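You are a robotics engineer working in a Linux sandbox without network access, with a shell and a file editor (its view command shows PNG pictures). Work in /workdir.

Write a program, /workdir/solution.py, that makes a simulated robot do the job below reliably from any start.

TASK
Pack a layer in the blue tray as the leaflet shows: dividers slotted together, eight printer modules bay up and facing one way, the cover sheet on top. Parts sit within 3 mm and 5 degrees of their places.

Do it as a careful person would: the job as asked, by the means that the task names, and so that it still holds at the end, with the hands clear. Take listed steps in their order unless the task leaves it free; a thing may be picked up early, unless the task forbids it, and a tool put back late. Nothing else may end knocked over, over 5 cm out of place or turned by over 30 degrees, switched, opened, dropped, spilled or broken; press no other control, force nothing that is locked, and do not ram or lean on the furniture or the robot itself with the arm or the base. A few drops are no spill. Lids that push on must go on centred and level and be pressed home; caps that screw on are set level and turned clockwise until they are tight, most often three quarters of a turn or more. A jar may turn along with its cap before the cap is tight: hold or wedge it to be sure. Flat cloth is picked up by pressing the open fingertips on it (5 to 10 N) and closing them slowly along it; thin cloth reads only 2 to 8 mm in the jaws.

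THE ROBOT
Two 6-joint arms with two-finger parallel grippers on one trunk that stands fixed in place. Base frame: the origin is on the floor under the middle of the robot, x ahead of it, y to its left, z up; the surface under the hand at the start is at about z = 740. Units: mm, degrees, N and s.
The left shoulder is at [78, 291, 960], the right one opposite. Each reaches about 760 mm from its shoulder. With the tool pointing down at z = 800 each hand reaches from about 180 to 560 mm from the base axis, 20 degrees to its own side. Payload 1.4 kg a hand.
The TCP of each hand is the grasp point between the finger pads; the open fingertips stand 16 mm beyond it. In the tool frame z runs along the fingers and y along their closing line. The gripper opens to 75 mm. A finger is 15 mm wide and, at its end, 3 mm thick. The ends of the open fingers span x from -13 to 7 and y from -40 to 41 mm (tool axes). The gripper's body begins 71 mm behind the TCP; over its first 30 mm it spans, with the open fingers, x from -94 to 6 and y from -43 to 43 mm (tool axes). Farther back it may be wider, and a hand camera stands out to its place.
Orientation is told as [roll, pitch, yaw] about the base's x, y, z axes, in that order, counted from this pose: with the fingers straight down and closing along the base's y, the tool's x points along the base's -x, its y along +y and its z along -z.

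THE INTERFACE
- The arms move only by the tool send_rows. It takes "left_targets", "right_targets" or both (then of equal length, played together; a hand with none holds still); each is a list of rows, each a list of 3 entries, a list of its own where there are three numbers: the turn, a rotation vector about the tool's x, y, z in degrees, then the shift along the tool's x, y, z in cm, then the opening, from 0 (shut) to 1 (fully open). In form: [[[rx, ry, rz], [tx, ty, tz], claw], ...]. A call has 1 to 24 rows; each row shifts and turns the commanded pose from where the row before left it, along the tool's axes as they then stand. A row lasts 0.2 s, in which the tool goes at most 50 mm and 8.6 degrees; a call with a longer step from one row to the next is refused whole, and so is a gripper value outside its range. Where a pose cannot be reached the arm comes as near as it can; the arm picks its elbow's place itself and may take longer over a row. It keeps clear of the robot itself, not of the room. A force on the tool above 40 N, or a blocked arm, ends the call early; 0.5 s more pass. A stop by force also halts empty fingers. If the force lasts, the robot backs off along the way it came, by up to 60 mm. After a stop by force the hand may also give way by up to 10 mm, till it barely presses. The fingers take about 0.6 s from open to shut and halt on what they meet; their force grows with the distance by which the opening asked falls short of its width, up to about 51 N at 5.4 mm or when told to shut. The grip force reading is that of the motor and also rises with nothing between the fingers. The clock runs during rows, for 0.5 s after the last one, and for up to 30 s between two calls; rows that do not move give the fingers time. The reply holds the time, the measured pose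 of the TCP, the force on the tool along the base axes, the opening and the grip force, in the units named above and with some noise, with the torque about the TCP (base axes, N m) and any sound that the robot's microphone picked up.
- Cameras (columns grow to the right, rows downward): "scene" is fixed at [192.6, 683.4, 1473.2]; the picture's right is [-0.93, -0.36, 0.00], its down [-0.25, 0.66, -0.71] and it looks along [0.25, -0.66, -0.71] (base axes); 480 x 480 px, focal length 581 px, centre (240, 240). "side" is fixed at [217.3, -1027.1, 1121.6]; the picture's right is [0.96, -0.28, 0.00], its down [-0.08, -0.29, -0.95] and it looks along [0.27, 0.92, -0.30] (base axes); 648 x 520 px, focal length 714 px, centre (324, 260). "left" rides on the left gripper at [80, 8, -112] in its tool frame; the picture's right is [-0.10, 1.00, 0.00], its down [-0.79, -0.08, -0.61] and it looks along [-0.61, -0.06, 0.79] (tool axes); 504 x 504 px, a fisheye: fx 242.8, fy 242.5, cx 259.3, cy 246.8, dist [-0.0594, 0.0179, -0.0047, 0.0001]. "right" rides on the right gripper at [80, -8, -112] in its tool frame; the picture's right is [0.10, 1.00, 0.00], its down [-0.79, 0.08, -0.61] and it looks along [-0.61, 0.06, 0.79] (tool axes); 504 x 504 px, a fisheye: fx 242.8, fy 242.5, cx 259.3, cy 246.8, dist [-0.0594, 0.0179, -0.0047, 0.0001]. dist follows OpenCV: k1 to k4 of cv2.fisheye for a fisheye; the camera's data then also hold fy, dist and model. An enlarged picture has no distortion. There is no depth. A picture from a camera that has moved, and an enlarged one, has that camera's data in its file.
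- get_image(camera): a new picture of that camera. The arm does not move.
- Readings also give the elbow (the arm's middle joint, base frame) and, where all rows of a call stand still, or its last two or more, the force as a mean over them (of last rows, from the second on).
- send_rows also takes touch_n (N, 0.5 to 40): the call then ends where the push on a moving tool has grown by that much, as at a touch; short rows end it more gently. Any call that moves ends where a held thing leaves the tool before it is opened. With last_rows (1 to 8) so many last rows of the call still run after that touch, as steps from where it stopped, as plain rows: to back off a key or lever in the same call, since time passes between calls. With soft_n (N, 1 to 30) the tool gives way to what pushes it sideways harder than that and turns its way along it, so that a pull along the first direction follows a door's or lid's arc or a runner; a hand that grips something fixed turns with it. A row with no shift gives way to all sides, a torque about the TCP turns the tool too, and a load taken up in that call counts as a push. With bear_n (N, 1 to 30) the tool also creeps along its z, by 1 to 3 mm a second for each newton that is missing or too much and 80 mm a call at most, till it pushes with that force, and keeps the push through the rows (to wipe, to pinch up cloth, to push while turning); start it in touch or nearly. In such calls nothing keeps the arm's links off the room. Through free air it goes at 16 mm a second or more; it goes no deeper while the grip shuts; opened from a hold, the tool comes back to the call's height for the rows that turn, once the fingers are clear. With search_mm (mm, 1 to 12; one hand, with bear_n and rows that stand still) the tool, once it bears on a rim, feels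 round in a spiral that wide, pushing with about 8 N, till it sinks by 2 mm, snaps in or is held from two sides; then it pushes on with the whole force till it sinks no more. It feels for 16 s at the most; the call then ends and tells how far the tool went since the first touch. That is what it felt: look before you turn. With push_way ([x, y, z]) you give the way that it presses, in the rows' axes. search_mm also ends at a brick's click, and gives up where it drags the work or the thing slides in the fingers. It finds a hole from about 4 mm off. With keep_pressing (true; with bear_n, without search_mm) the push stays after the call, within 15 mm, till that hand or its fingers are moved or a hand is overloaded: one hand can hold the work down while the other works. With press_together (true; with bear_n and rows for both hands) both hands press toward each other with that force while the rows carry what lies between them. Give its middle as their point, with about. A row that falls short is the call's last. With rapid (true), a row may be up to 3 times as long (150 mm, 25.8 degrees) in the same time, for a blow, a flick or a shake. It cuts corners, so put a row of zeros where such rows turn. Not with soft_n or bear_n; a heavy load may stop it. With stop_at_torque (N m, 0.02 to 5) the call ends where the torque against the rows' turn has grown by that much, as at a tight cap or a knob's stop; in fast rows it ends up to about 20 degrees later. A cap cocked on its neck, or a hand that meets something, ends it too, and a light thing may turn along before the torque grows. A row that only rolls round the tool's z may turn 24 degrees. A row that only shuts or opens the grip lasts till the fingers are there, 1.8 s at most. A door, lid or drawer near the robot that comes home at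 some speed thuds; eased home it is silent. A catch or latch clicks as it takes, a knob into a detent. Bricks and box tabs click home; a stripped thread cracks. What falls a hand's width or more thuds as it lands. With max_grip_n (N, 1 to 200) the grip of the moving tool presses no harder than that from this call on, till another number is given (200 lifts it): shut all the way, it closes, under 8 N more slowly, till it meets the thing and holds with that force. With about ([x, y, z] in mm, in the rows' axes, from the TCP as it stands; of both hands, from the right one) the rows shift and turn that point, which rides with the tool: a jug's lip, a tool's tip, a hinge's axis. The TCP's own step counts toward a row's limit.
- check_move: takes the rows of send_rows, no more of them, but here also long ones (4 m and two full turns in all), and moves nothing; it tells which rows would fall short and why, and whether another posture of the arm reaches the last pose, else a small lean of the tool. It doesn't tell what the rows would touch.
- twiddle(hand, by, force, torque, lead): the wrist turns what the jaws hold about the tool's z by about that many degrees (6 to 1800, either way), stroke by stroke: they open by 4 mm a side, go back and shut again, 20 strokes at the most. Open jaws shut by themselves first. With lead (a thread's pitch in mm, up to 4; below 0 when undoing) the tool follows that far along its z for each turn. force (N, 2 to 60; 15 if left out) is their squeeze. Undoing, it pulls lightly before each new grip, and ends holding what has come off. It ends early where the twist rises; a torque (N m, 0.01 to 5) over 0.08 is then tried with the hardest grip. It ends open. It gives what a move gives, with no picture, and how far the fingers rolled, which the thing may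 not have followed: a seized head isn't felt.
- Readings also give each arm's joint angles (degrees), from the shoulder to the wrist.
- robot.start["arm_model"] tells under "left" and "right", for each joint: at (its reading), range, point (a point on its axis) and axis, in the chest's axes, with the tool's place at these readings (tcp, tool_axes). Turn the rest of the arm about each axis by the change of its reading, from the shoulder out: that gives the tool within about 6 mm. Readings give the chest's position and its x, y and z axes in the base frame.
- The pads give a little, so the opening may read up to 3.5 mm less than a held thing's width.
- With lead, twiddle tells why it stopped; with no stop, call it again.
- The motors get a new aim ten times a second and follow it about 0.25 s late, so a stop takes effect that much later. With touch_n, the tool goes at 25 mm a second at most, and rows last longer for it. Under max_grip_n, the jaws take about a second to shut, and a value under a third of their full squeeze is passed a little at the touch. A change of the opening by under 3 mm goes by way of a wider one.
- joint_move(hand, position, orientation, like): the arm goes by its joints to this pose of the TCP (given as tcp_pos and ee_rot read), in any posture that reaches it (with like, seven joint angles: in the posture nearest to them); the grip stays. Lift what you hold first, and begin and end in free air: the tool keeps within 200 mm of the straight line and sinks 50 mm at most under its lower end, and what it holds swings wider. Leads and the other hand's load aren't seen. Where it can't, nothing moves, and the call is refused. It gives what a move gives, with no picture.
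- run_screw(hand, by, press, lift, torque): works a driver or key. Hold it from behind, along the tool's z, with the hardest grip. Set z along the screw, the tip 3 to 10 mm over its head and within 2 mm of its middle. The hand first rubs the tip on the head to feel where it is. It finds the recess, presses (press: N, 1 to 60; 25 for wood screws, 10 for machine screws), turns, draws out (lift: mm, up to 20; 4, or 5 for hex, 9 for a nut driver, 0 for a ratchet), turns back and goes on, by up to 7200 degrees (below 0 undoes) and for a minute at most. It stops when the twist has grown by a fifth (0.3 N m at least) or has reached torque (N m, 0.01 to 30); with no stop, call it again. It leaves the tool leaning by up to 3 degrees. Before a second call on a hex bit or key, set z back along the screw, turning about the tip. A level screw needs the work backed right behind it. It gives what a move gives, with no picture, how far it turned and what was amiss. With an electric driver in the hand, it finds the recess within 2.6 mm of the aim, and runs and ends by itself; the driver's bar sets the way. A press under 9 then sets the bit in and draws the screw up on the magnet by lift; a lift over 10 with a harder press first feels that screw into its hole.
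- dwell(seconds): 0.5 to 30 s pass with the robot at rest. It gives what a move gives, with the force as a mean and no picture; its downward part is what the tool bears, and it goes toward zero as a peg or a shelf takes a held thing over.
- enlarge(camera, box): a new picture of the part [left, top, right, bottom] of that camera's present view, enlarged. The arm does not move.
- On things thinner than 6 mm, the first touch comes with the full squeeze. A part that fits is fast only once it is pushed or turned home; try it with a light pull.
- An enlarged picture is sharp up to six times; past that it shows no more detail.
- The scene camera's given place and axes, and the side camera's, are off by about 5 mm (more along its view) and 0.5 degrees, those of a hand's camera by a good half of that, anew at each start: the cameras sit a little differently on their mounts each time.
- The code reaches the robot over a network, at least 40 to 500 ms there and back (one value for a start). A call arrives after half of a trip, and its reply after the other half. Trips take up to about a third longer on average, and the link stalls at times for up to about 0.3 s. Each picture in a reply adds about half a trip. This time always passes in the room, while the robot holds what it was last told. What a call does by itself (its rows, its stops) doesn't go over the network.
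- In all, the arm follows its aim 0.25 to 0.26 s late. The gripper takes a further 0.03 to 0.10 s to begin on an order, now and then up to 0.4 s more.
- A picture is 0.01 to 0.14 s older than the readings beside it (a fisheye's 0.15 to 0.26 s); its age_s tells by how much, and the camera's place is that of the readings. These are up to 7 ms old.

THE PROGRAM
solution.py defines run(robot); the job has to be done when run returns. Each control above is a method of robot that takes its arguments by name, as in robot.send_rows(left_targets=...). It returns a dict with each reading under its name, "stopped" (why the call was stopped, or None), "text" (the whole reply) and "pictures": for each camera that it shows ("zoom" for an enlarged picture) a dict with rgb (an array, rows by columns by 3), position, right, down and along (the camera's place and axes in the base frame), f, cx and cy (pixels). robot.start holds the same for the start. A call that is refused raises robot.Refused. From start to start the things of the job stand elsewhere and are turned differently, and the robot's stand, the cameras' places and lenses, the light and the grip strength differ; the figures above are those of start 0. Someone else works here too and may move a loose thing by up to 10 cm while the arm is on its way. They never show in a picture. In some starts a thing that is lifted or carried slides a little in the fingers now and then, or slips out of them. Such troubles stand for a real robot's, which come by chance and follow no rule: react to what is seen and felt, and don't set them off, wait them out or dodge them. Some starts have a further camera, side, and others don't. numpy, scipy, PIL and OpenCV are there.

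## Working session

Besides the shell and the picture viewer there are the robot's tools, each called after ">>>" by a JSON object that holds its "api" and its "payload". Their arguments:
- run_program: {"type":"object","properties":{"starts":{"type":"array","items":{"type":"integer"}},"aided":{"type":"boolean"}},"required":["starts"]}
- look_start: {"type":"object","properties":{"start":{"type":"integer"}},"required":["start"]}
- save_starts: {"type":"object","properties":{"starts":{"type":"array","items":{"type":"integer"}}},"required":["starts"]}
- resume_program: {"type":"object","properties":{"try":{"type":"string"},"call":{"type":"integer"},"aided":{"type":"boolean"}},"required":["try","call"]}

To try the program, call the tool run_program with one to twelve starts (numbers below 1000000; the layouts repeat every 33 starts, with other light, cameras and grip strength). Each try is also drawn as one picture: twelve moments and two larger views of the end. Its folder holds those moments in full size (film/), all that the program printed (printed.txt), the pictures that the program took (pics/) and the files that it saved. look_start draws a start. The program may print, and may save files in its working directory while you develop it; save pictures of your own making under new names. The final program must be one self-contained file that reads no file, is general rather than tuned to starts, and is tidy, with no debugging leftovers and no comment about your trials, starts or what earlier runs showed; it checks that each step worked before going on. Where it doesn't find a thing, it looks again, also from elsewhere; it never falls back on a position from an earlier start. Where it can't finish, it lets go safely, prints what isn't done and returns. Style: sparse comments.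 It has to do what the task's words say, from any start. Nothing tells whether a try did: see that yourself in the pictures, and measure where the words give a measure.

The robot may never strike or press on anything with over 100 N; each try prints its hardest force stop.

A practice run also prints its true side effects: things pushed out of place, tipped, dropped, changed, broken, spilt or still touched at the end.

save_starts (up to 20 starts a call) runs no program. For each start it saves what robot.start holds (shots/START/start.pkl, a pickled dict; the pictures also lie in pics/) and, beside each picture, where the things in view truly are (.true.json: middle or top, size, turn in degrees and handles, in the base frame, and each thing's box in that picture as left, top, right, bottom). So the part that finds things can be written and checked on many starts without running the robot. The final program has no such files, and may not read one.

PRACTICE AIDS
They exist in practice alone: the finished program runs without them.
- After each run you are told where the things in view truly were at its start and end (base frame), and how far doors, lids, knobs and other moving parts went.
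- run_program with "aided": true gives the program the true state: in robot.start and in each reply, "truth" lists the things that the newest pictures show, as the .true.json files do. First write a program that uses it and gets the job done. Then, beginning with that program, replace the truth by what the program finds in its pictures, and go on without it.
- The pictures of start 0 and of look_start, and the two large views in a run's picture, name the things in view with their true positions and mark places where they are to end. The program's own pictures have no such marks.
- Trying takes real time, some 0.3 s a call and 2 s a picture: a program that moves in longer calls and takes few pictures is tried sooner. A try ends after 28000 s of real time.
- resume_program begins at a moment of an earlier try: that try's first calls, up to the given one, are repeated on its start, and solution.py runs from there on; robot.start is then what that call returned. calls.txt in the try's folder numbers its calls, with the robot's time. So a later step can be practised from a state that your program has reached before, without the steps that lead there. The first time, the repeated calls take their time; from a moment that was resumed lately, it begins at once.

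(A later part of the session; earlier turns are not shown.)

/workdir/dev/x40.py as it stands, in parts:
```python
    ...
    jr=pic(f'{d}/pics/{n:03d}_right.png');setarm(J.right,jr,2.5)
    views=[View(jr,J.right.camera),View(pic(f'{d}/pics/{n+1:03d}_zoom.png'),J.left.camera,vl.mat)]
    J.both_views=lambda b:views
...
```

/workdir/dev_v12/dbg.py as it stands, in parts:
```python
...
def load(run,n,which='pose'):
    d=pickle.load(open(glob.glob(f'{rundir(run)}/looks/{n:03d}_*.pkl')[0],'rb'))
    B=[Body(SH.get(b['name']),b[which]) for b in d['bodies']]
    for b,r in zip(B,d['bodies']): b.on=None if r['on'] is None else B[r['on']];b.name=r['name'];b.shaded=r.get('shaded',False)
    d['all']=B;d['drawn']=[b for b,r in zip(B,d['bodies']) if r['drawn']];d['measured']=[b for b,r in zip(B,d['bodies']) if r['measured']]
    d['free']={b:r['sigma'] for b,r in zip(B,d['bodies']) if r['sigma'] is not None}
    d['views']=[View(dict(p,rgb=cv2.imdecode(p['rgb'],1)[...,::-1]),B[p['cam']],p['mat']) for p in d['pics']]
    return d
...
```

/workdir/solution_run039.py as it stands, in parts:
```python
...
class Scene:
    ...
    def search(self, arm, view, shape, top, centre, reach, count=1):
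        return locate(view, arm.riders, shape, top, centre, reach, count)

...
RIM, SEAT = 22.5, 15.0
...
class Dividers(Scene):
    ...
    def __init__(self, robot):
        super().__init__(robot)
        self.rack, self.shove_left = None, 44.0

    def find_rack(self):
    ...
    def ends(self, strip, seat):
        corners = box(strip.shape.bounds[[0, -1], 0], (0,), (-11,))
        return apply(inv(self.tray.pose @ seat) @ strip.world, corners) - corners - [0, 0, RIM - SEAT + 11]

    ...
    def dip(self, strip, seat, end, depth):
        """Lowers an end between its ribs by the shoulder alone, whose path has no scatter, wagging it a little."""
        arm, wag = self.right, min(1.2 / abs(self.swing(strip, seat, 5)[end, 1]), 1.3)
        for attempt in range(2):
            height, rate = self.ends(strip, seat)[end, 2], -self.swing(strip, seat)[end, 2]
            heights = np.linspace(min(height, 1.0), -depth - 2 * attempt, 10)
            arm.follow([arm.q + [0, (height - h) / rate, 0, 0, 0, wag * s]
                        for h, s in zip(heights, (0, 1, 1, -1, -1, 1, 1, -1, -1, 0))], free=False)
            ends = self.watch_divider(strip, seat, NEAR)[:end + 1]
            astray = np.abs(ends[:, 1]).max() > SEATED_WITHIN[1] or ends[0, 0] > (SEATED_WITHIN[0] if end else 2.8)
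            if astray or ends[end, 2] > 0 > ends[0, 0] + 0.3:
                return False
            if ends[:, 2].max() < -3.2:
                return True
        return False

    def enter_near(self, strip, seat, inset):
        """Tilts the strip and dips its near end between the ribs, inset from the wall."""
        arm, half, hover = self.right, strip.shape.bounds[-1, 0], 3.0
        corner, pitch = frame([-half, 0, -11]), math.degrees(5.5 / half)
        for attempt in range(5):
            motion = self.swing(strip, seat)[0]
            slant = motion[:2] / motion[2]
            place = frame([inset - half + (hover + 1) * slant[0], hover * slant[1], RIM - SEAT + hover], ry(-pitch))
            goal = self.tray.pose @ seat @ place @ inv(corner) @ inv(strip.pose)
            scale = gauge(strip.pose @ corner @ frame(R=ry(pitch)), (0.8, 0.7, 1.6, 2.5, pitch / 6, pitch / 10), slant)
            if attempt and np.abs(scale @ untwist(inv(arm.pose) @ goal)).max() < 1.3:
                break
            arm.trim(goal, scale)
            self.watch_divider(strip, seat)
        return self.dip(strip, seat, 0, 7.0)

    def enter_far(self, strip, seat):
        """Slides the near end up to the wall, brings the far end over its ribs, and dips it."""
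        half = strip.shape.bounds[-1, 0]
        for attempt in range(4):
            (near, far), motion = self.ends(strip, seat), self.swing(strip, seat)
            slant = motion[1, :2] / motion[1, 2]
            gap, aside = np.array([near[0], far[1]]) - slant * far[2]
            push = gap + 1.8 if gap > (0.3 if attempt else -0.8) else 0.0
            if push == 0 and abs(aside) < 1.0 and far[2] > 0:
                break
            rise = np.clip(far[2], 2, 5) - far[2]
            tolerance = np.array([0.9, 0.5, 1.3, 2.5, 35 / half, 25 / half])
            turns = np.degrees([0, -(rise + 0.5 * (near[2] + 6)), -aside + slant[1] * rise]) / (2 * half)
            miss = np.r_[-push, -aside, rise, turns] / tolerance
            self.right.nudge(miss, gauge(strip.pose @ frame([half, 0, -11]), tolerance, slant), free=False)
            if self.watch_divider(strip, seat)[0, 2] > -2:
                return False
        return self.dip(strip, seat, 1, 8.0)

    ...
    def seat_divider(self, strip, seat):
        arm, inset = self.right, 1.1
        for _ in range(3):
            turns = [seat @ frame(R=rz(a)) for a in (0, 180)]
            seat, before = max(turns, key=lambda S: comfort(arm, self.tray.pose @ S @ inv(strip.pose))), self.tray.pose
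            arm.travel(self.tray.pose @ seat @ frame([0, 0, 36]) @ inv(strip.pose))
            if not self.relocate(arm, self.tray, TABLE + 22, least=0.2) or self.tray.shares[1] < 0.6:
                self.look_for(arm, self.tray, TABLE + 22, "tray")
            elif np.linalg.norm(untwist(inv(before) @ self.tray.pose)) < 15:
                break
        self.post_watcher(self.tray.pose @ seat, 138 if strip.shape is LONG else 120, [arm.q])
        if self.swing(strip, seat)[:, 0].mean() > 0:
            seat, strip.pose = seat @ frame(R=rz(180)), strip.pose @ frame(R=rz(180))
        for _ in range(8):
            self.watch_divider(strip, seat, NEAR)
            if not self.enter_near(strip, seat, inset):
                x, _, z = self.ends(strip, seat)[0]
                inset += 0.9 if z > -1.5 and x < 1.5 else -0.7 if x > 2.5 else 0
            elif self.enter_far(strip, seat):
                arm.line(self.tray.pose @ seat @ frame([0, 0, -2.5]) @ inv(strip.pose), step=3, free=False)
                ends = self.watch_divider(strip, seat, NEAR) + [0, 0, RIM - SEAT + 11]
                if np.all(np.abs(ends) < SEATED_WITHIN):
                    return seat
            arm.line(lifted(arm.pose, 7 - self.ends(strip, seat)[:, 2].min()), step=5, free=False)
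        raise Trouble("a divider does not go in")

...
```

```bash
cd /workdir; sed -i "s/pic(f'{d}\/pics\/{n+1:03d}_zoom.png')/pic(next(p for p in P if num(p)>n))/" dev/x40.py; OMP_NUM_THREADS=1 python dev/x40.py 39_423 0 529 -292 -97 104 108 112 115 118 122 125 129 137 144 152 160 168 171 175 178 181 185 188 196 203 211 219 226 229 233 236 239 242 246 249| grep -v "^  "; python - <<'E'
import json,glob
for n in (104,108,112,115,118,122,125,129,137,144,152,160,168,171,175,178,181,185,188):
    j=json.load(open(f'/workdir/runs/039_start423/pics/{n:03d}_right.json'));print(n,j['position'],j['along'])
E
```

```text
104 [-0.28  2.35 45.04 -0.29  2.39 41.92] [0.66 0.89 0.98]
108 [-3.8   0.46 43.75 -4.13  1.02 29.18] [0.62 0.88 0.98]
112 [-3.59 -3.78 30.23 -3.87 -0.15 17.26] [0.63 0.91 0.98]
115 [-2.34 -2.44 28.96 -2.57 -0.04 17.03] [0.62 0.91 0.98]
118 [-1.54  0.42 28.44 -1.75  0.11 16.68] [0.64 0.93 0.99]
122 [-1.84 -1.65 23.23 -2.12  0.12  9.9 ] [0.61 0.92 0.98]
125 [-1.78 -1.74 21.92 -2.26  0.24  4.44] [0.7  0.91 0.98]
129 [-0.84 -2.69 44.34 -1.31 -1.51 26.93] [0.81 0.94 0.99]
137 [-1.58  1.44 36.16 -1.85  2.29 22.79] [0.93 0.95 0.99]
144 [-0.95  3.02 33.18 -1.17  1.74 21.19] [0.97 0.95 1.  ]
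152 [-0.61  1.74 32.9  -0.81  1.47 21.69] [0.95 0.96 0.99]
160 [-1.83  2.36 34.83 -2.07  1.18 22.41] [0.96 0.95 1.  ]
168 [-0.64  0.46 32.62 -0.81  0.81 22.19] [0.95 0.95 0.99]
171 [-0.63 -1.65 22.22 -0.8   0.17 11.9 ] [0.94 0.96 0.99]
175 [-0.15 -0.23 22.61 -0.29  0.1  12.9 ] [0.91 0.95 0.99]
178 [-0.17  1.01 22.61 -0.32  0.21 12.9 ] [0.89 0.96 0.99]
181 [-0.3  -0.58 16.82 -0.5   0.17  5.52] [0.87 0.95 0.99]
185 [-0.29 -0.75 16.83 -0.56  0.17  3.65] [0.87 0.94 0.99]
188 [-0.02 -2.21 35.69 -0.27 -1.64 23.12] [0.93 0.96 1.  ]
196 [-0.95  4.23 32.73 -1.09  3.72 23.34] [0.96 0.96 0.99]
203 [-1.5   1.31 30.84 -1.68  0.9  20.2 ] [0.9  0.96 0.99]
211 [ 0.61  2.23 32.26  0.46  1.6  22.53] [0.91 0.95 0.99]
219 [-1.64  3.42 35.44 -1.94  0.92 21.83] [0.95 0.96 0.99]
226 [ 0.49  0.94 32.26  0.31  0.23 21.68] [0.95 0.97 0.99]
229 [ 0.76 -4.1  23.03  0.58  0.2  12.86] [0.86 0.96 0.99]
233 [ 0.75  0.27 23.49  0.6   0.11 13.56] [0.88 0.95 0.99]
236 [ 0.8   0.85 23.69  0.64  0.29 13.7 ] [0.9  0.96 0.99]
239 [ 0.79  1.59 23.86  0.63  0.42 13.93] [0.89 0.96 0.99]
242 [ 0.35 -0.23 16.71  0.15  0.17  5.48] [0.82 0.94 0.99]
246 [ 0.36 -0.57 16.76  0.15  0.17  5.09] [0.86 0.94 0.99]
249 [ 0.44  1.63 38.7   0.19  2.85 25.9 ] [0.91 0.96 0.99]
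104 [537.6, -201.2, 906.1] [-0.046, -0.6968, -0.7159]
108 [537.8, -204.6, 902.8] [-0.0558, -0.6671, -0.7428]
112 [536.2, -203.8, 890.7] [-0.0669, -0.6666, -0.7425]
115 [537.3, -205.5, 890.1] [-0.0714, -0.6698, -0.7391]
118 [538.8, -206.0, 890.5] [-0.0731, -0.6709, -0.738]
122 [538.4, -206.0, 885.7] [-0.0766, -0.6657, -0.7423]
125 [538.1, -206.6, 884.4] [-0.0774, -0.6574, -0.7496]
129 [537.6, -206.6, 909.1] [-0.0793, -0.6561, -0.7505]
137 [541.0, -204.0, 904.9] [-0.0727, -0.6636, -0.7445]
144 [541.6, -203.7, 902.3] [-0.0752, -0.6666, -0.7416]
152 [540.6, -203.5, 902.1] [-0.0748, -0.6686, -0.7398]
160 [541.3, -202.4, 903.8] [-0.0775, -0.665, -0.7428]
168 [539.6, -202.8, 902.1] [-0.0755, -0.6702, -0.7383]
171 [539.4, -202.7, 891.3] [-0.085, -0.6697, -0.7378]
175 [541.1, -204.9, 892.2] [-0.0877, -0.671, -0.7362]
178 [541.4, -204.2, 892.3] [-0.0884, -0.6704, -0.7367]
181 [541.1, -203.9, 885.7] [-0.0932, -0.6671, -0.7391]
185 [541.3, -205.4, 885.1] [-0.0956, -0.6634, -0.742]
188 [540.5, -204.9, 904.6] [-0.0997, -0.6633, -0.7417]
```

View /workdir/m.png

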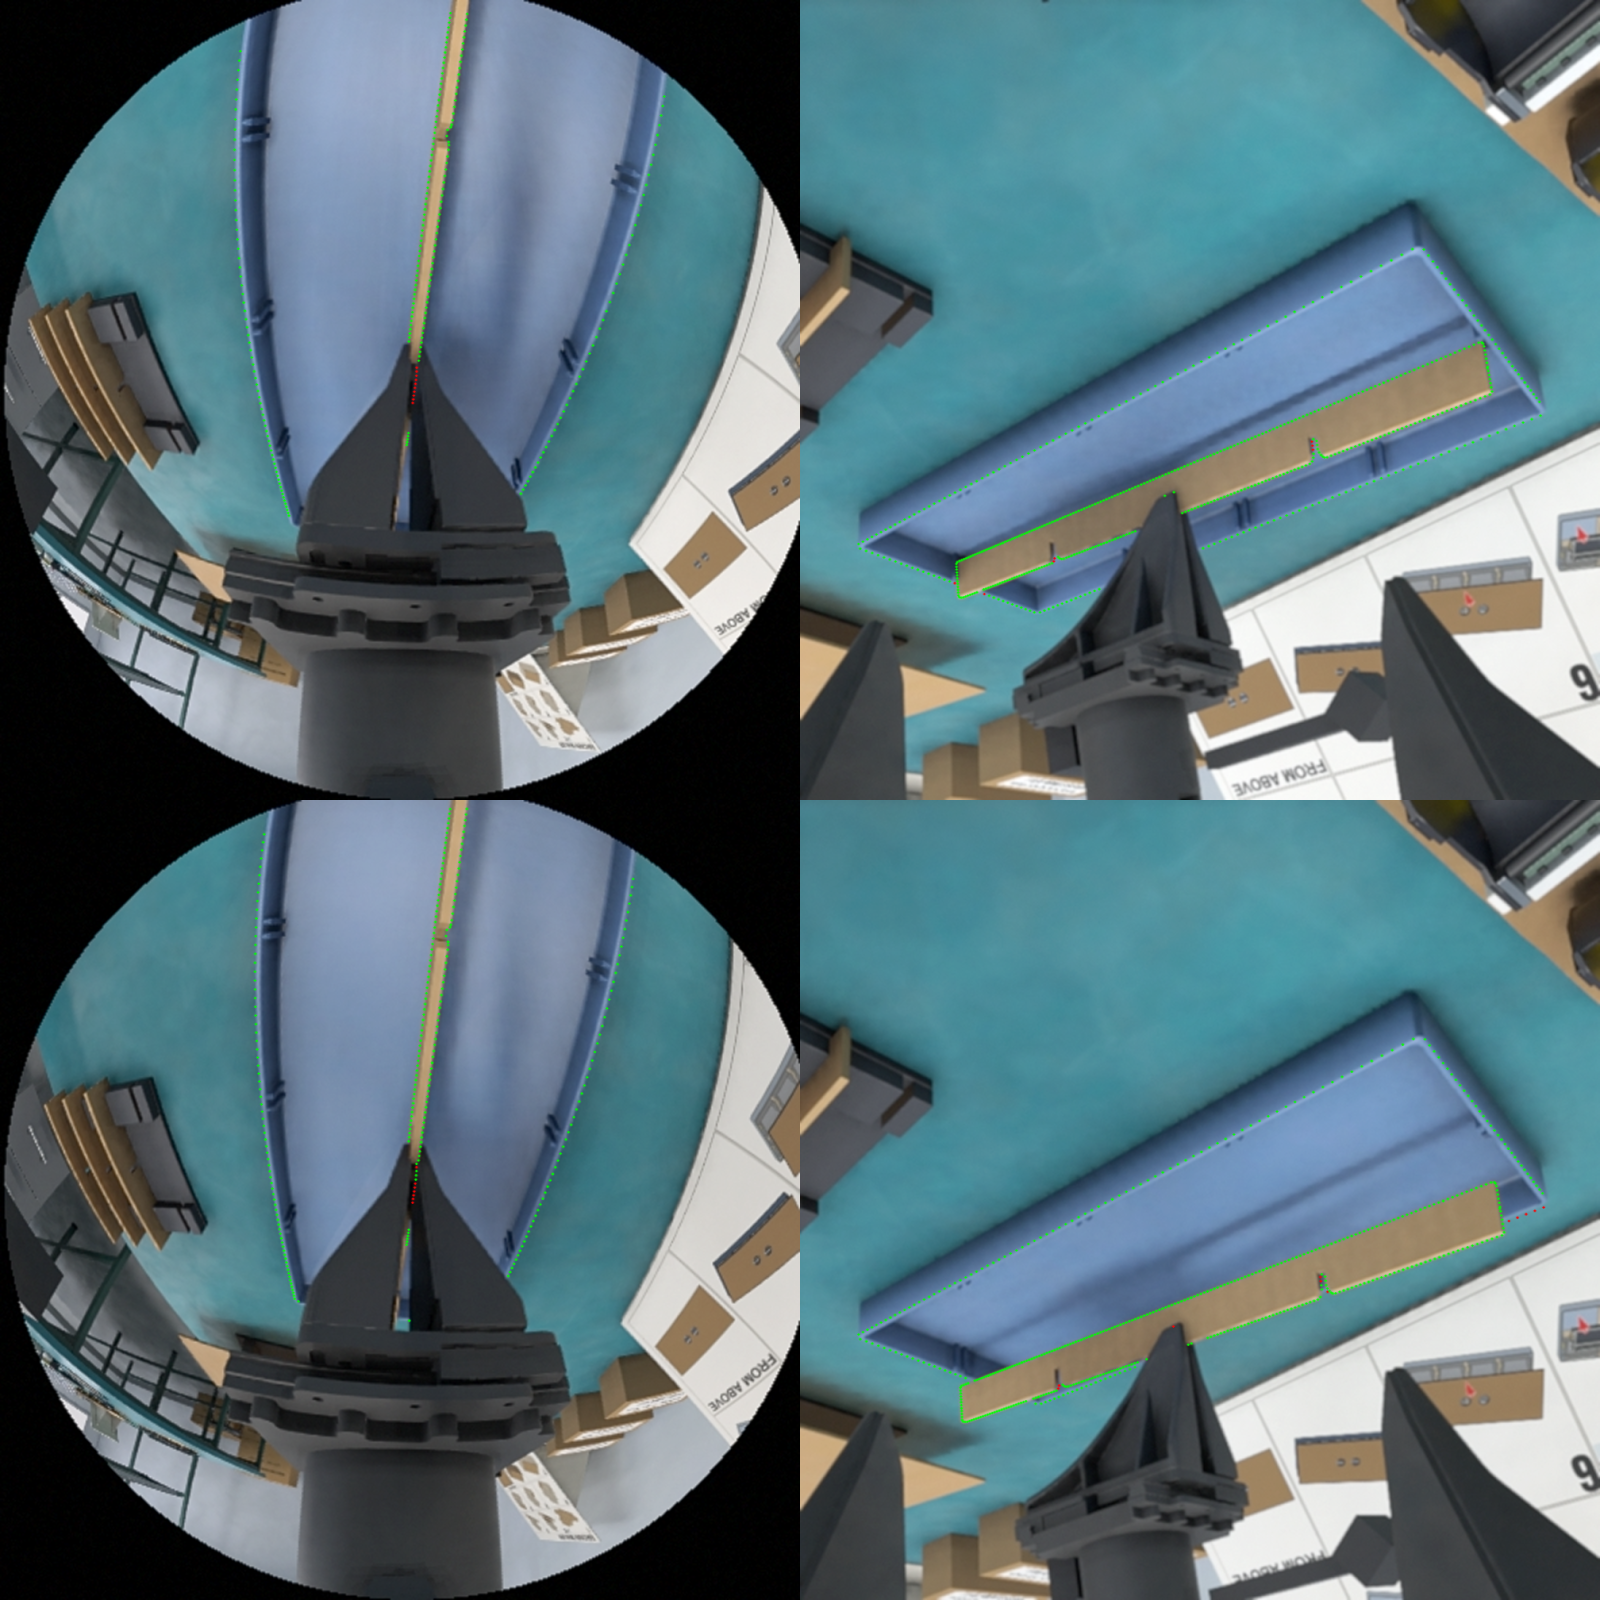

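```bash
cd /workdir; ls runs/039_start423/pics | grep png | sort -n | awk -F_ '$1>=430&&$1<=680' | sed 's/.png//' | grep -v zoom| tr '\n' ' '; echo; L=$(ls runs/039_start423/pics | grep right.png | sort -n | awk -F_ '$1>=104&&$1<=560{print $1}'); OMP_NUM_THREADS=1 python dev/x40.py 39_423 0 529 -292 -97 $L | grep -v "^  " | tr -d '[]' | awk '$7<15'
```

```text
432_right 435_right 438_right 441_right 445_right 450_right 453_right 456_right 459_right 462_right 465_right 471_right 473_left 475_right 479_right 482_right 485_right 488_right 491_right 494_right 498_right 501_right 504_right 508_right 511_right 514_right 517_right 520_right 523_right 527_right 536_right 539_right 547_right 549_left 551_right 556_right 559_right 562_right 565_right 568_right 578_right 581_right 588_right 590_left 592_right 598_right 601_right 604_right 607_right 610_right 619_right 622_right 630_right 632_left 634_right 638_right 641_right 644_right 647_right 650_right 669_right 674_right 679_right 
122 -1.84 -1.65 23.23 -2.12  0.12  9.9  0.61 0.92 0.98
125 -1.78 -1.74 21.92 -2.26  0.24  4.44 0.7  0.91 0.98
171 -0.63 -1.65 22.22 -0.8   0.17 11.9  0.94 0.96 0.99
175 -0.15 -0.23 22.61 -0.29  0.1  12.9  0.91 0.95 0.99
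178 -0.17  1.01 22.61 -0.32  0.21 12.9  0.89 0.96 0.99
181 -0.3  -0.58 16.82 -0.5   0.17  5.52 0.87 0.95 0.99
185 -0.29 -0.75 16.83 -0.56  0.17  3.65 0.87 0.94 0.99
229  0.76 -4.1  23.03  0.58  0.2  12.86 0.86 0.96 0.99
233  0.75  0.27 23.49  0.6   0.11 13.56 0.88 0.95 0.99
236  0.8   0.85 23.69  0.64  0.29 13.7  0.9  0.96 0.99
239  0.79  1.59 23.86  0.63  0.42 13.93 0.89 0.96 0.99
242  0.35 -0.23 16.71  0.15  0.17  5.48 0.82 0.94 0.99
246  0.36 -0.57 16.76  0.15  0.17  5.09 0.86 0.94 0.99
290 -1.2  -0.22 19.77 -1.36  0.    9.58 0.89 0.95 0.99
293 -0.32  0.1  19.95 -0.49  0.27  9.55 0.86 0.96 0.99
296  0.67  0.52 20.1   0.5   0.27  9.56 0.86 0.95 0.99
299  0.37 -1.05 16.83  0.16  0.08  5.29 0.86 0.94 0.99
302  0.31 -0.87 16.8   0.09  0.17  4.84 0.85 0.94 0.99
346 -1.   -0.94 22.44 -1.16  0.13 12.17 0.91 0.96 0.99
349  0.82  1.43 22.43  0.68  0.21 12.7  0.9  0.95 0.99
352  0.24 -1.41 16.89  0.05  0.21  5.77 0.83 0.93 0.99
355  0.13 -1.64 16.89 -0.09  0.19  5.14 0.87 0.94 0.99
399 -1.19  0.23 21.04 -1.42  0.09  8.82 0.9  0.95 0.99
402  0.72 -0.34 20.07  0.58  0.16 10.59 0.86 0.93 0.99
405  0.38 -0.99 16.79  0.19  0.2   5.9  0.83 0.94 0.99
408  0.32 -1.49 16.83  0.12  0.07  5.56 0.86 0.94 0.99
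426  0.01 -3.07 23.29 -0.15  0.4  13.86 0.86 0.94 0.99
429 -0.    0.38 23.54 -0.15  0.46 13.9  0.86 0.95 0.99
432 -0.09  0.98 23.73 -0.24  0.44 14.06 0.89 0.97 0.99
435 -0.11  1.29 23.82 -0.26  0.47 14.16 0.87 0.96 0.99
438 -0.64 -1.09 16.92 -0.81  0.46  6.59 0.87 0.95 0.99
441 -2.12 -0.84 16.81 -2.39  0.24  3.84 0.87 0.95 0.99
453 -0.71 -2.52 21.64 -0.88  0.24 11.44 0.9  0.95 0.99
456 -0.28  0.72 21.45 -0.43  0.43 11.67 0.86 0.95 0.99
459 -0.06  1.17 21.62 -0.21  0.49 11.74 0.86 0.95 0.99
462 -2.7   0.28 16.8  -3.06 -0.18  1.49 0.87 0.95 0.99
465 -3.48  0.51 16.82 -3.92 -0.41 -0.16 0.87 0.95 0.99
482 -0.74 -1.98 22.27 -0.87  0.31 13.4  0.86 0.95 0.99
485 -0.7   0.26 22.29 -0.83  0.38 13.27 0.86 0.94 0.99
488 -0.46  0.58 22.38 -0.59  0.38 13.37 0.86 0.95 0.99
491 -0.31  0.94 22.47 -0.44  0.39 13.43 0.88 0.95 0.99
494 -0.16  1.29 22.64 -0.29  0.53 13.53 0.84 0.95 0.99
498 -1.01 -1.28 16.75 -1.18  0.23  6.31 0.87 0.95 0.99
501 -2.13 -0.22 16.81 -2.37  0.08  4.23 0.86 0.95 0.99
517 -0.36 -2.24 21.62 -0.5   0.12 12.36 0.86 0.95 0.99
520 -0.06  0.38 21.51 -0.18  0.28 12.56 0.87 0.94 0.99
523  0.02  0.96 12.45 -0.1   0.36  3.69 0.86 0.95 0.99
527 -0.33  1.78  1.69 -0.33  0.84  1.15 0.86 0.96 0.99
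536 -0.33  1.78  1.69 -0.33  0.84  1.15 0.22 0.14 0.2 
539 -0.33  1.78  1.69 -0.33  0.84  1.15 0.1  0.21 0.02
547 -0.33  1.78  1.69 -0.33  0.84  1.15 0.26 0.46 0.5 
551 -0.33  1.78  1.69 -0.33  0.84  1.15 0.5  0.47 0.48
556 -0.33  1.78  1.69 -0.33  0.84  1.15 0.46 0.45 0.46
559 -0.33  1.78  1.69 -0.33  0.84  1.15 0.49 0.5  0.46
```

```bash
cd /workdir; for r in 030 031 032 033 034 035; do for d in runs/${r}_*; do [ -f $d/log.txt ] && echo -n "${d#runs/}: $(grep -o 'TRY L.' $d/log.txt | cut -c6 | tr -d '\n') / $(grep -o 'TRY S.' $d/log.txt | cut -c6 | tr -d '\n');  "; done; echo; done
```

```text
031_start165:  / ;  031_start168:  / ;  031_start171:  / ;  031_start175:  / ;  031_start177:  / ;  031_start178:  / ;  031_start180:  / ;  031_start182:  / ;  031_start184:  / ;  031_start192:  / ;  031_start195:  / ;  031_start213:  / ;  
032_start231: 2 / 222;  032_start234: 2 / 0222;  032_start237: 2 / 02222;  032_start239: 2 / 222;  032_start241: 2 / 222;  032_start244: 2 / 222;  032_start246: 2 / 222;  032_start248: 02 / 2122;  032_start250: 100012012 / 222;  032_start253: 2 / 222;  032_start258: 2 / 1222;  032_start261: 02 / 222;  
033_start265: 2 / 222;  033_start267: 111012 / 222;  033_start268: 22 / 222;  033_start269: 00001102 / 222;  033_start271: 12 / 222;  033_start272: 2 / 222;  033_start273: 12 / 222;  033_start274: 2 / 222;  033_start275: 2 / 222;  033_start278: 2 / 222;  033_start280: 2 / 222;  033_start281: 2 / 222;  
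034_start298: 2 / 222;  034_start312: 12 / 222;  034_start315: 2 / 222;  034_start316: 0012 / 22222;  034_start317: 2 / 222;  034_start320: 2 / 22222;  034_start322: 2 / 222;  034_start323: 2 / 2202;  034_start324: 2 / 222;  034_start325: 2 / 222;  034_start327: 2 / 222;  034_start329: 12 / 222;  
035_start330: 2 / 222;  035_start332: 2 / 222;  035_start334: 112 / 222222;  035_start336: 102 / 2122;  035_start338: 2 / 222;  035_start340: 12 / 1222;  035_start343: 22 / 222;  035_start346: 12 / 222;  035_start349: 2 / 222222222;  035_start351: 2 / 22;  035_start354: 2 / 222;  035_start361: 2 / 222;  
```

```bash
cd /workdir; python - <<'E'
import glob,re
for f in sorted(glob.glob('runs/03[2-5]_*/log.txt')):
    L=open(f).read().split('\n');out=[];ends=[]
    for l in L:
        m=re.search(r'ends (\w+) \[([^\]]*)\]',l)
        if m: ends.append((m.group(1),[float(x) for x in m.group(2).split()]))
        m=re.search(r'TRY (\w\d)',l)
        if m:
            t=m.group(1);pre=[e for e in ends if e[0]!='dip' and e[0]!='seat_divider'];d=[e for e in ends if e[0]=='dip']
            fm=lambda e:' '.join('%5.1f'%x for x in e[1])
            out.append((t,'  %s pre %s | %-12s %s'%(t,fm(pre[-1]) if pre else '',ends[-1][0],fm(ends[-1]))));ends=[]
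    for k in 'LS':
        o=[x for x in out if x[0][0]==k]
        if any(x[0][1]!='2' for x in o): print(f);print('\n'.join(x[1] for x in o))
E
```

```text
runs/032_start234/log.txt
  S0 pre   1.7  -0.5   2.7   1.3  -0.6  13.2 | dip            0.9  -1.6  -0.9   0.6  -1.7   7.9
  S2 pre  -0.0   0.1 -18.9  -0.0  -0.4 -18.2 | down          -0.0   0.1 -18.9  -0.0  -0.4 -18.2
  S2 pre  -0.6   0.4 -18.1  -0.6  -0.2 -18.5 | down          -0.6   0.4 -18.1  -0.6  -0.2 -18.5
  S2 pre  -1.5   0.4 -18.5  -1.5  -0.1 -18.7 | down          -1.5   0.4 -18.5  -1.5  -0.1 -18.7
runs/032_start237/log.txt
  S0 pre   3.0  -0.7   4.0   2.5  -0.5  15.6 | dip            0.1  -2.0  -1.0  -0.3  -2.2   8.2
  S2 pre   3.9   0.5 -18.4   3.9  -0.1 -18.6 | down           3.9   0.5 -18.4   3.9  -0.1 -18.6
  S2 pre   0.2   0.3 -18.8   0.2  -0.1 -18.4 | down           0.2   0.3 -18.8   0.2  -0.1 -18.4
  S2 pre  -0.4   0.4 -18.2  -0.4   0.2 -18.3 | down          -0.4   0.4 -18.2  -0.4   0.2 -18.3
  S2 pre   0.5   0.7 -18.1   0.5   0.5 -17.8 | down           0.5   0.7 -18.1   0.5   0.5 -17.8
runs/032_start248/log.txt
  L0 pre   1.0  -0.2   3.6   0.8  -0.4  14.4 | dip           -0.1  -3.6  -0.2  -0.1  -5.3   4.4
  L2 pre  -0.2   0.5 -19.6  -0.2   0.5 -18.4 | down          -0.2   0.5 -19.6  -0.2   0.5 -18.4
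runs/032_start248/log.txt
  S2 pre   0.1   0.1 -18.6   0.1  -0.3 -18.4 | down           0.1   0.1 -18.6   0.1  -0.3 -18.4
  S1 pre   3.1  -0.4   2.5   2.6  -0.2  14.2 | dip           -0.1  -0.3 -11.0  -0.4  -0.7  -1.5
  S2 pre  -0.3  -0.1 -17.8  -0.3  -0.5 -18.0 | down          -0.3  -0.1 -17.8  -0.3  -0.5 -18.0
  S2 pre  -0.5   0.3 -18.3  -0.5   0.3 -17.8 | down          -0.5   0.3 -18.3  -0.5   0.3 -17.8
runs/032_start250/log.txt
  L1 pre  -1.3  -0.9  -7.0  -1.4   1.1   2.7 | dip            1.8  -0.9 -18.4   1.2   2.3   0.9
  L0 pre   1.4   1.4   3.7   1.3   0.9  14.2 | dip            1.8  -4.6  -9.3   1.6  -4.5   1.5
  L0 pre   1.3   2.0   4.0   1.2   2.2  14.1 | dip            1.7  -3.9  -8.5   1.5  -2.9   1.7
  L0 pre   1.4   1.2   3.1   1.2   0.6  13.6 | dip            1.6  -3.2  -5.6   1.4  -2.0   4.7
  L1 pre   1.6  -3.0  -6.9   1.2   1.5   7.0 | dip            2.8  -7.5 -18.0   2.2  -1.1   0.9
  L2 pre  -0.8  -0.9 -15.8  -0.8  -0.8 -16.4 | down          -0.8  -0.9 -15.8  -0.8  -0.8 -16.4
  L0 pre   1.1   1.1   2.2   0.9   0.9  13.3 | dip            1.7  -2.8  -7.8   1.5  -2.1   3.4
  L1 pre  -0.6  -1.2  -7.0  -0.8   1.2   2.3 | dip            3.8  -2.1 -18.3   3.2   0.2   0.9
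  L2 pre  -0.9  -0.6 -17.9  -0.9  -0.8 -17.4 | down          -0.9  -0.6 -17.9  -0.9  -0.8 -17.4
runs/032_start258/log.txt
  S1 pre   2.5  -0.8  -3.5   2.1   0.2   6.3 | dip            3.2  -0.9  -9.3   2.9   0.7  -0.2
  S2 pre   0.1   0.3 -18.1   0.1   0.1 -17.9 | down           0.1   0.3 -18.1   0.1   0.1 -17.9
  S2 pre  -0.1   0.5 -18.1  -0.1  -0.1 -18.1 | down          -0.1   0.5 -18.1  -0.1  -0.1 -18.1
  S2 pre   0.2   0.6 -18.8   0.2   0.7 -17.9 | down           0.2   0.6 -18.8   0.2   0.7 -17.9
runs/032_start261/log.txt
  L0 pre   2.3   0.0   1.9   2.1   0.2  13.5 | dip            2.6   5.1 -10.8   2.4   6.2   0.5
  L2 pre  -0.4  -0.7 -19.1  -0.4  -1.2 -19.2 | down          -0.4  -0.7 -19.1  -0.4  -1.2 -19.2
runs/033_start267/log.txt
  L1 pre  -0.3  -4.0   2.9  -0.4  -5.7  11.9 | align         -0.3  -4.0   2.9  -0.4  -5.7  11.9
  L1 pre  -0.3  -1.0  -1.6  -0.5  -4.7   8.7 | align         -0.3  -1.0  -1.6  -0.5  -4.7   8.7
  L1 pre   0.7  -3.2  -0.5   0.6  -3.9   6.8 | align          0.7  -3.2  -0.5   0.6  -3.9   6.8
  L0 pre   1.1  -2.4   4.4   1.0  -2.6  14.4 | dip            0.3  -6.1  -4.2   0.3  -6.1  -5.4
  L1 pre  -0.0  -1.3  -0.5  -0.2  -3.6   9.3 | align         -0.0  -1.3  -0.5  -0.2  -3.6   9.3
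  L2 pre   0.2   0.3 -18.6   0.2  -0.1 -18.9 | down           0.2   0.3 -18.6   0.2  -0.1 -18.9
runs/033_start269/log.txt
  L0 pre   0.7  -1.4   3.0   0.5  -1.1  13.4 | dip           -0.6   2.2  -1.4  -0.6   3.3   3.8
  L0 pre   2.5  -0.5   2.1   2.4  -1.3  12.1 | dip            2.5   3.6  -6.1   2.3   2.1   3.0
  L0 pre   1.6  -1.7   4.0   1.4  -3.0  14.0 | dip            2.5   4.0  -8.7   2.4   2.2   0.3
  L0 pre   2.2  -0.5   2.9   2.0  -2.2  14.4 | dip            2.3   4.4  -6.6   2.1   1.0   4.5
  L1 pre  -0.9  -0.8  -3.4  -1.0  -1.6   5.7 | dip           -0.0  -0.5 -12.4  -0.2   2.7  -1.9
  L1 pre   2.2   1.4  -5.1   1.9  -0.9   7.2 | dip            2.8   5.2 -16.2   2.5   2.0  -1.8
  L0 pre   2.0  -1.1   2.9   1.8  -2.1  14.4 | dip            2.3   3.2  -7.9   2.1   3.1   2.7
  L2 pre  -0.2  -1.1 -18.2  -0.2  -1.2 -18.7 | down          -0.2  -1.1 -18.2  -0.2  -1.2 -18.7
runs/033_start271/log.txt
  L1 pre  -0.3   0.1  -6.3  -0.5  -1.1   3.9 | dip            1.5   0.1 -14.4   1.2   1.5  -0.9
  L2 pre   0.7  -0.6 -17.1   0.7  -0.3 -16.2 | down           0.7  -0.6 -17.1   0.7  -0.3 -16.2
runs/033_start273/log.txt
  L1 pre  -0.4  -0.7  -6.4  -0.6  -2.0   3.3 | dip            0.3  -0.2 -13.1   0.1   0.1  -1.9
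  L2 pre   0.1  -0.8 -18.6   0.1  -1.4 -19.8 | down           0.1  -0.8 -18.6   0.1  -1.4 -19.8
runs/034_start312/log.txt
  L1 pre  -0.6  -0.3  -7.0  -0.8  -1.4   2.8 | dip            0.6   0.1 -18.0   0.2   0.8  -1.8
  L2 pre  -0.2  -1.1 -18.6  -0.2  -1.4 -20.0 | down          -0.2  -1.1 -18.6  -0.2  -1.4 -20.0
runs/034_start316/log.txt
  L0 pre   1.2   1.3   2.6   0.9   1.0  14.8 | dip            2.4  -6.2  -9.2   2.1  -6.3   4.3
  L0 pre   2.0   1.4   2.9   1.9   1.8  12.3 | dip            2.2  -3.0  -6.8   2.0  -2.1   2.9
  L1 pre  -0.8  -0.4  -5.5  -1.1   1.9   6.0 | dip            2.3  -0.5 -18.8   1.7  -1.3   0.3
  L2 pre  -0.1  -0.3 -18.5  -0.1  -0.3 -18.0 | down          -0.1  -0.3 -18.5  -0.1  -0.3 -18.0
runs/034_start323/log.txt
  S2 pre   0.4   0.4 -18.3   0.4   0.1 -18.0 | down           0.4   0.4 -18.3   0.4   0.1 -18.0
  S2 pre  -0.2   0.3 -17.8  -0.2   0.4 -17.9 | down          -0.2   0.3 -17.8  -0.2   0.4 -17.9
  S0 pre   2.8   0.6   3.6   2.4   1.4  14.2 | dip            1.1  -2.3  -1.4   0.8  -1.4   7.8
  S2 pre   0.1   0.3 -19.0   0.1   0.2 -18.3 | down           0.1   0.3 -19.0   0.1   0.2 -18.3
runs/034_start329/log.txt
  L1 pre   0.3   1.2  -6.8   0.1  -0.5   2.5 | dip            2.8   0.8 -13.5   2.5  -2.1  -0.4
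  L2 pre  -0.0   0.8 -17.8  -0.0   0.0 -17.9 | down          -0.0   0.8 -17.8  -0.0   0.0 -17.9
runs/035_start334/log.txt
  L1 pre  -0.2   0.5  -9.2  -0.3   0.6   1.0 | dip            2.2   0.5 -18.3   1.8   1.8  -1.1
  L1 pre  -0.4   0.6  -7.7  -0.6  -0.5   2.9 | dip            0.5   0.4 -18.1   0.1   1.6  -1.2
  L2 pre  -0.4   0.1 -10.2  -0.5  -0.1   0.3 | seat_divider   0.6  -0.1 -17.9   0.6  -0.3 -19.6
runs/035_start336/log.txt
  L1 pre  -0.2   2.1  -1.7  -0.4   2.1   8.0 | enter_far     -0.2   2.1  -1.7  -0.4   2.1   8.0
  L0 pre   2.0   1.9   3.2   1.8   1.8  16.3 | dip            3.1  -4.1 -12.2   2.8  -4.6   1.6
  L2 pre  -0.3   0.9  -3.6  -0.4   1.7   5.6 | seat_divider   0.3   0.8 -19.8   0.3   0.6 -18.5
runs/035_start336/log.txt
  S2 pre   3.3   0.7   3.3   2.8   1.1  14.7 | seat_divider  -0.2   0.2 -18.6  -0.2   0.1 -18.0
  S1 pre   2.2   1.2  -3.0   1.8  -0.8   7.0 | dip            1.3   0.2  -9.5   1.0  -1.4  -0.4
  S2 pre  -0.3  -0.2  -6.0  -0.7  -0.4   3.1 | seat_divider  -0.3  -0.3 -18.3  -0.3  -0.6 -18.5
  S2 pre   2.4  -0.6   2.8   2.0  -1.1  13.6 | seat_divider   0.3   0.3 -18.7   0.3   0.4 -18.6
runs/035_start340/log.txt
  L1 pre  -0.7   0.3  -1.6  -0.9  -3.0   9.3 | enter_far     -0.7   0.3  -1.6  -0.9  -3.0   9.3
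  L2 pre  -0.7   0.0  -9.8  -0.9   0.7   0.5 | seat_divider   0.3  -0.2 -17.5   0.3   0.1 -18.2
runs/035_start340/log.txt
  S1 pre  -0.2  -1.0  -4.8  -0.5   0.1   5.4 | dip            0.5  -0.9 -12.3   0.2  -0.5  -2.8
  S2 pre   0.1  -1.1  -6.5  -0.1  -0.4   2.0 | seat_divider  -0.1   0.5 -17.8  -0.1  -0.1 -18.3
  S2 pre  -0.2  -0.5  -4.7  -0.6   0.5   5.5 | seat_divider   0.1   0.1 -17.7   0.1  -0.1 -17.5
  S2 pre   0.0  -0.3  -7.3  -0.3   0.1   2.0 | seat_divider  -0.0   0.2 -19.1  -0.0  -0.2 -18.4
runs/035_start346/log.txt
  L1 pre  -0.3   0.2  -7.2  -0.5  -0.5   2.9 | dip            0.7   0.3 -14.0   0.5   2.6  -1.4
  L2 pre  -0.3   0.1  -7.0  -0.5  -1.8   5.2 | seat_divider  -0.0  -0.2 -18.6  -0.0  -0.9 -19.5
```

```bash
cd /workdir; python - <<'E'
import sys; sys.path.insert(0,'dev'); from ed import *
sub('strips.py','''        self.rack, self.shove_left = None, 44.0
''','''        self.rack, self.shove_left, self.aim_off = None, 44.0, np.zeros(2)
''')
sub('strips.py','''            if astray or ends[end, 2] > 0 > ends[0, 0] + 0.3:
                return False
            if ends[:, 2].max() < -3.2:
                return True
        return False
''','''            if astray or ends[end, 2] > 0 > ends[0, 0] + 0.3:
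                break
            if ends[:, 2].max() < -3.2:
                return True
        # The next try aims this end away from the side on which it missed.
        self.aim_off[end] = np.clip(self.aim_off[end] - np.clip(ends[end, 1] * (2 if end else 0.5), -1, 1), -2, 2)
        return False
''')
sub('strips.py','''hover * slant[1], RIM - SEAT + hover]''','''self.aim_off[0] + hover * slant[1], RIM - SEAT + hover]''')
sub('strips.py','''np.array([near[0], far[1]]) - slant''','''np.array([near[0], far[1] - self.aim_off[1]]) - slant''')
sub('strips.py','''        arm, inset = self.right, 1.1
''','''        arm, inset, self.aim_off = self.right, 1.1, np.zeros(2)
''')
sub('job.py','12, 800','12, 1200')
E
python build.py final; python dev/lint.py | grep -v "unused local"; diff solution.py solution_run039.py; grep -n "#" solution.py; grep -nE "open\(|pickle|truth|note\(|_DEV|imwrite" solution.py; head -20 solution.py
```

```text
unused global Exception
unused global list
self attrs not stored {'reach', 'middle', 'cell'}
stored never loaded set()
1201c1201
<         self.rack, self.shove_left, self.aim_off = None, 44.0, np.zeros(2)
---
>         self.rack, self.shove_left = None, 44.0
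1346c1346
<                 break
---
>                 return False
1349,1350d1348
<         # The next try aims this end away from the side on which it missed.
<         self.aim_off[end] = np.clip(self.aim_off[end] - np.clip(ends[end, 1] * (2 if end else 0.5), -1, 1), -2, 2)
1360c1358
<             place = frame([inset - half + (hover + 1) * slant[0], self.aim_off[0] + hover * slant[1], RIM - SEAT + hover], ry(-pitch))
---
>             place = frame([inset - half + (hover + 1) * slant[0], hover * slant[1], RIM - SEAT + hover], ry(-pitch))
1375c1373
<             gap, aside = np.array([near[0], far[1] - self.aim_off[1]]) - slant * far[2]
---
>             gap, aside = np.array([near[0], far[1]]) - slant * far[2]
1400c1398
<         arm, inset, self.aim_off = self.right, 1.1, np.zeros(2)
---
>         arm, inset = self.right, 1.1
1911c1909
< STEP_TRIES, STEP_SECONDS = 12, 1200
---
> STEP_TRIES, STEP_SECONDS = 12, 800
566:# Per joint, in degrees: its dead band, its least sure step, and the scatter of a step.
570:# Arm model: joint offsets, sag per N m, backlash, and a twist of the tool.
956:# How things look from above: height of the origin under the top, grid cell, step and period of yaw,
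957:# and (colour, weight, rectangles) terms.
1191:# The ribs hide a sunk divider's ends, so it shows less exactly lengthwise, where the walls hold it anyway.
1349:        # The next try aims this end away from the side on which it missed.
1440:# A module rests upright or tipped on its head; one that has fallen may lean any way on something.
1451:# A module's side plates, head and lip: the way each faces, how low it is pinched for a cell, how far off its middle at most.
1545:        # A weak fit is tried to either side too, as grey brackets mimic the bar's ends.
1908:# The seat is set off a little, as the cover shows that much farther from the left camera than it is.
"""Packs a layer in the blue tray: four dividers, eight printer modules and the cover sheet.

The hand cameras find each thing by fitting the edges of its known shape. Both arms are first calibrated on the tray,
and each part is then steered to its place by sight. Poses are 4 x 4 frames; units are mm and degrees.
"""
import collections
import contextlib
import itertools
import math
import time

import numpy as np
import cv2
from scipy.spatial import ConvexHull
from scipy.spatial.transform import Rotation

DOWN = np.diag([-1.0, 1.0, -1.0])


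def rx(a):
```

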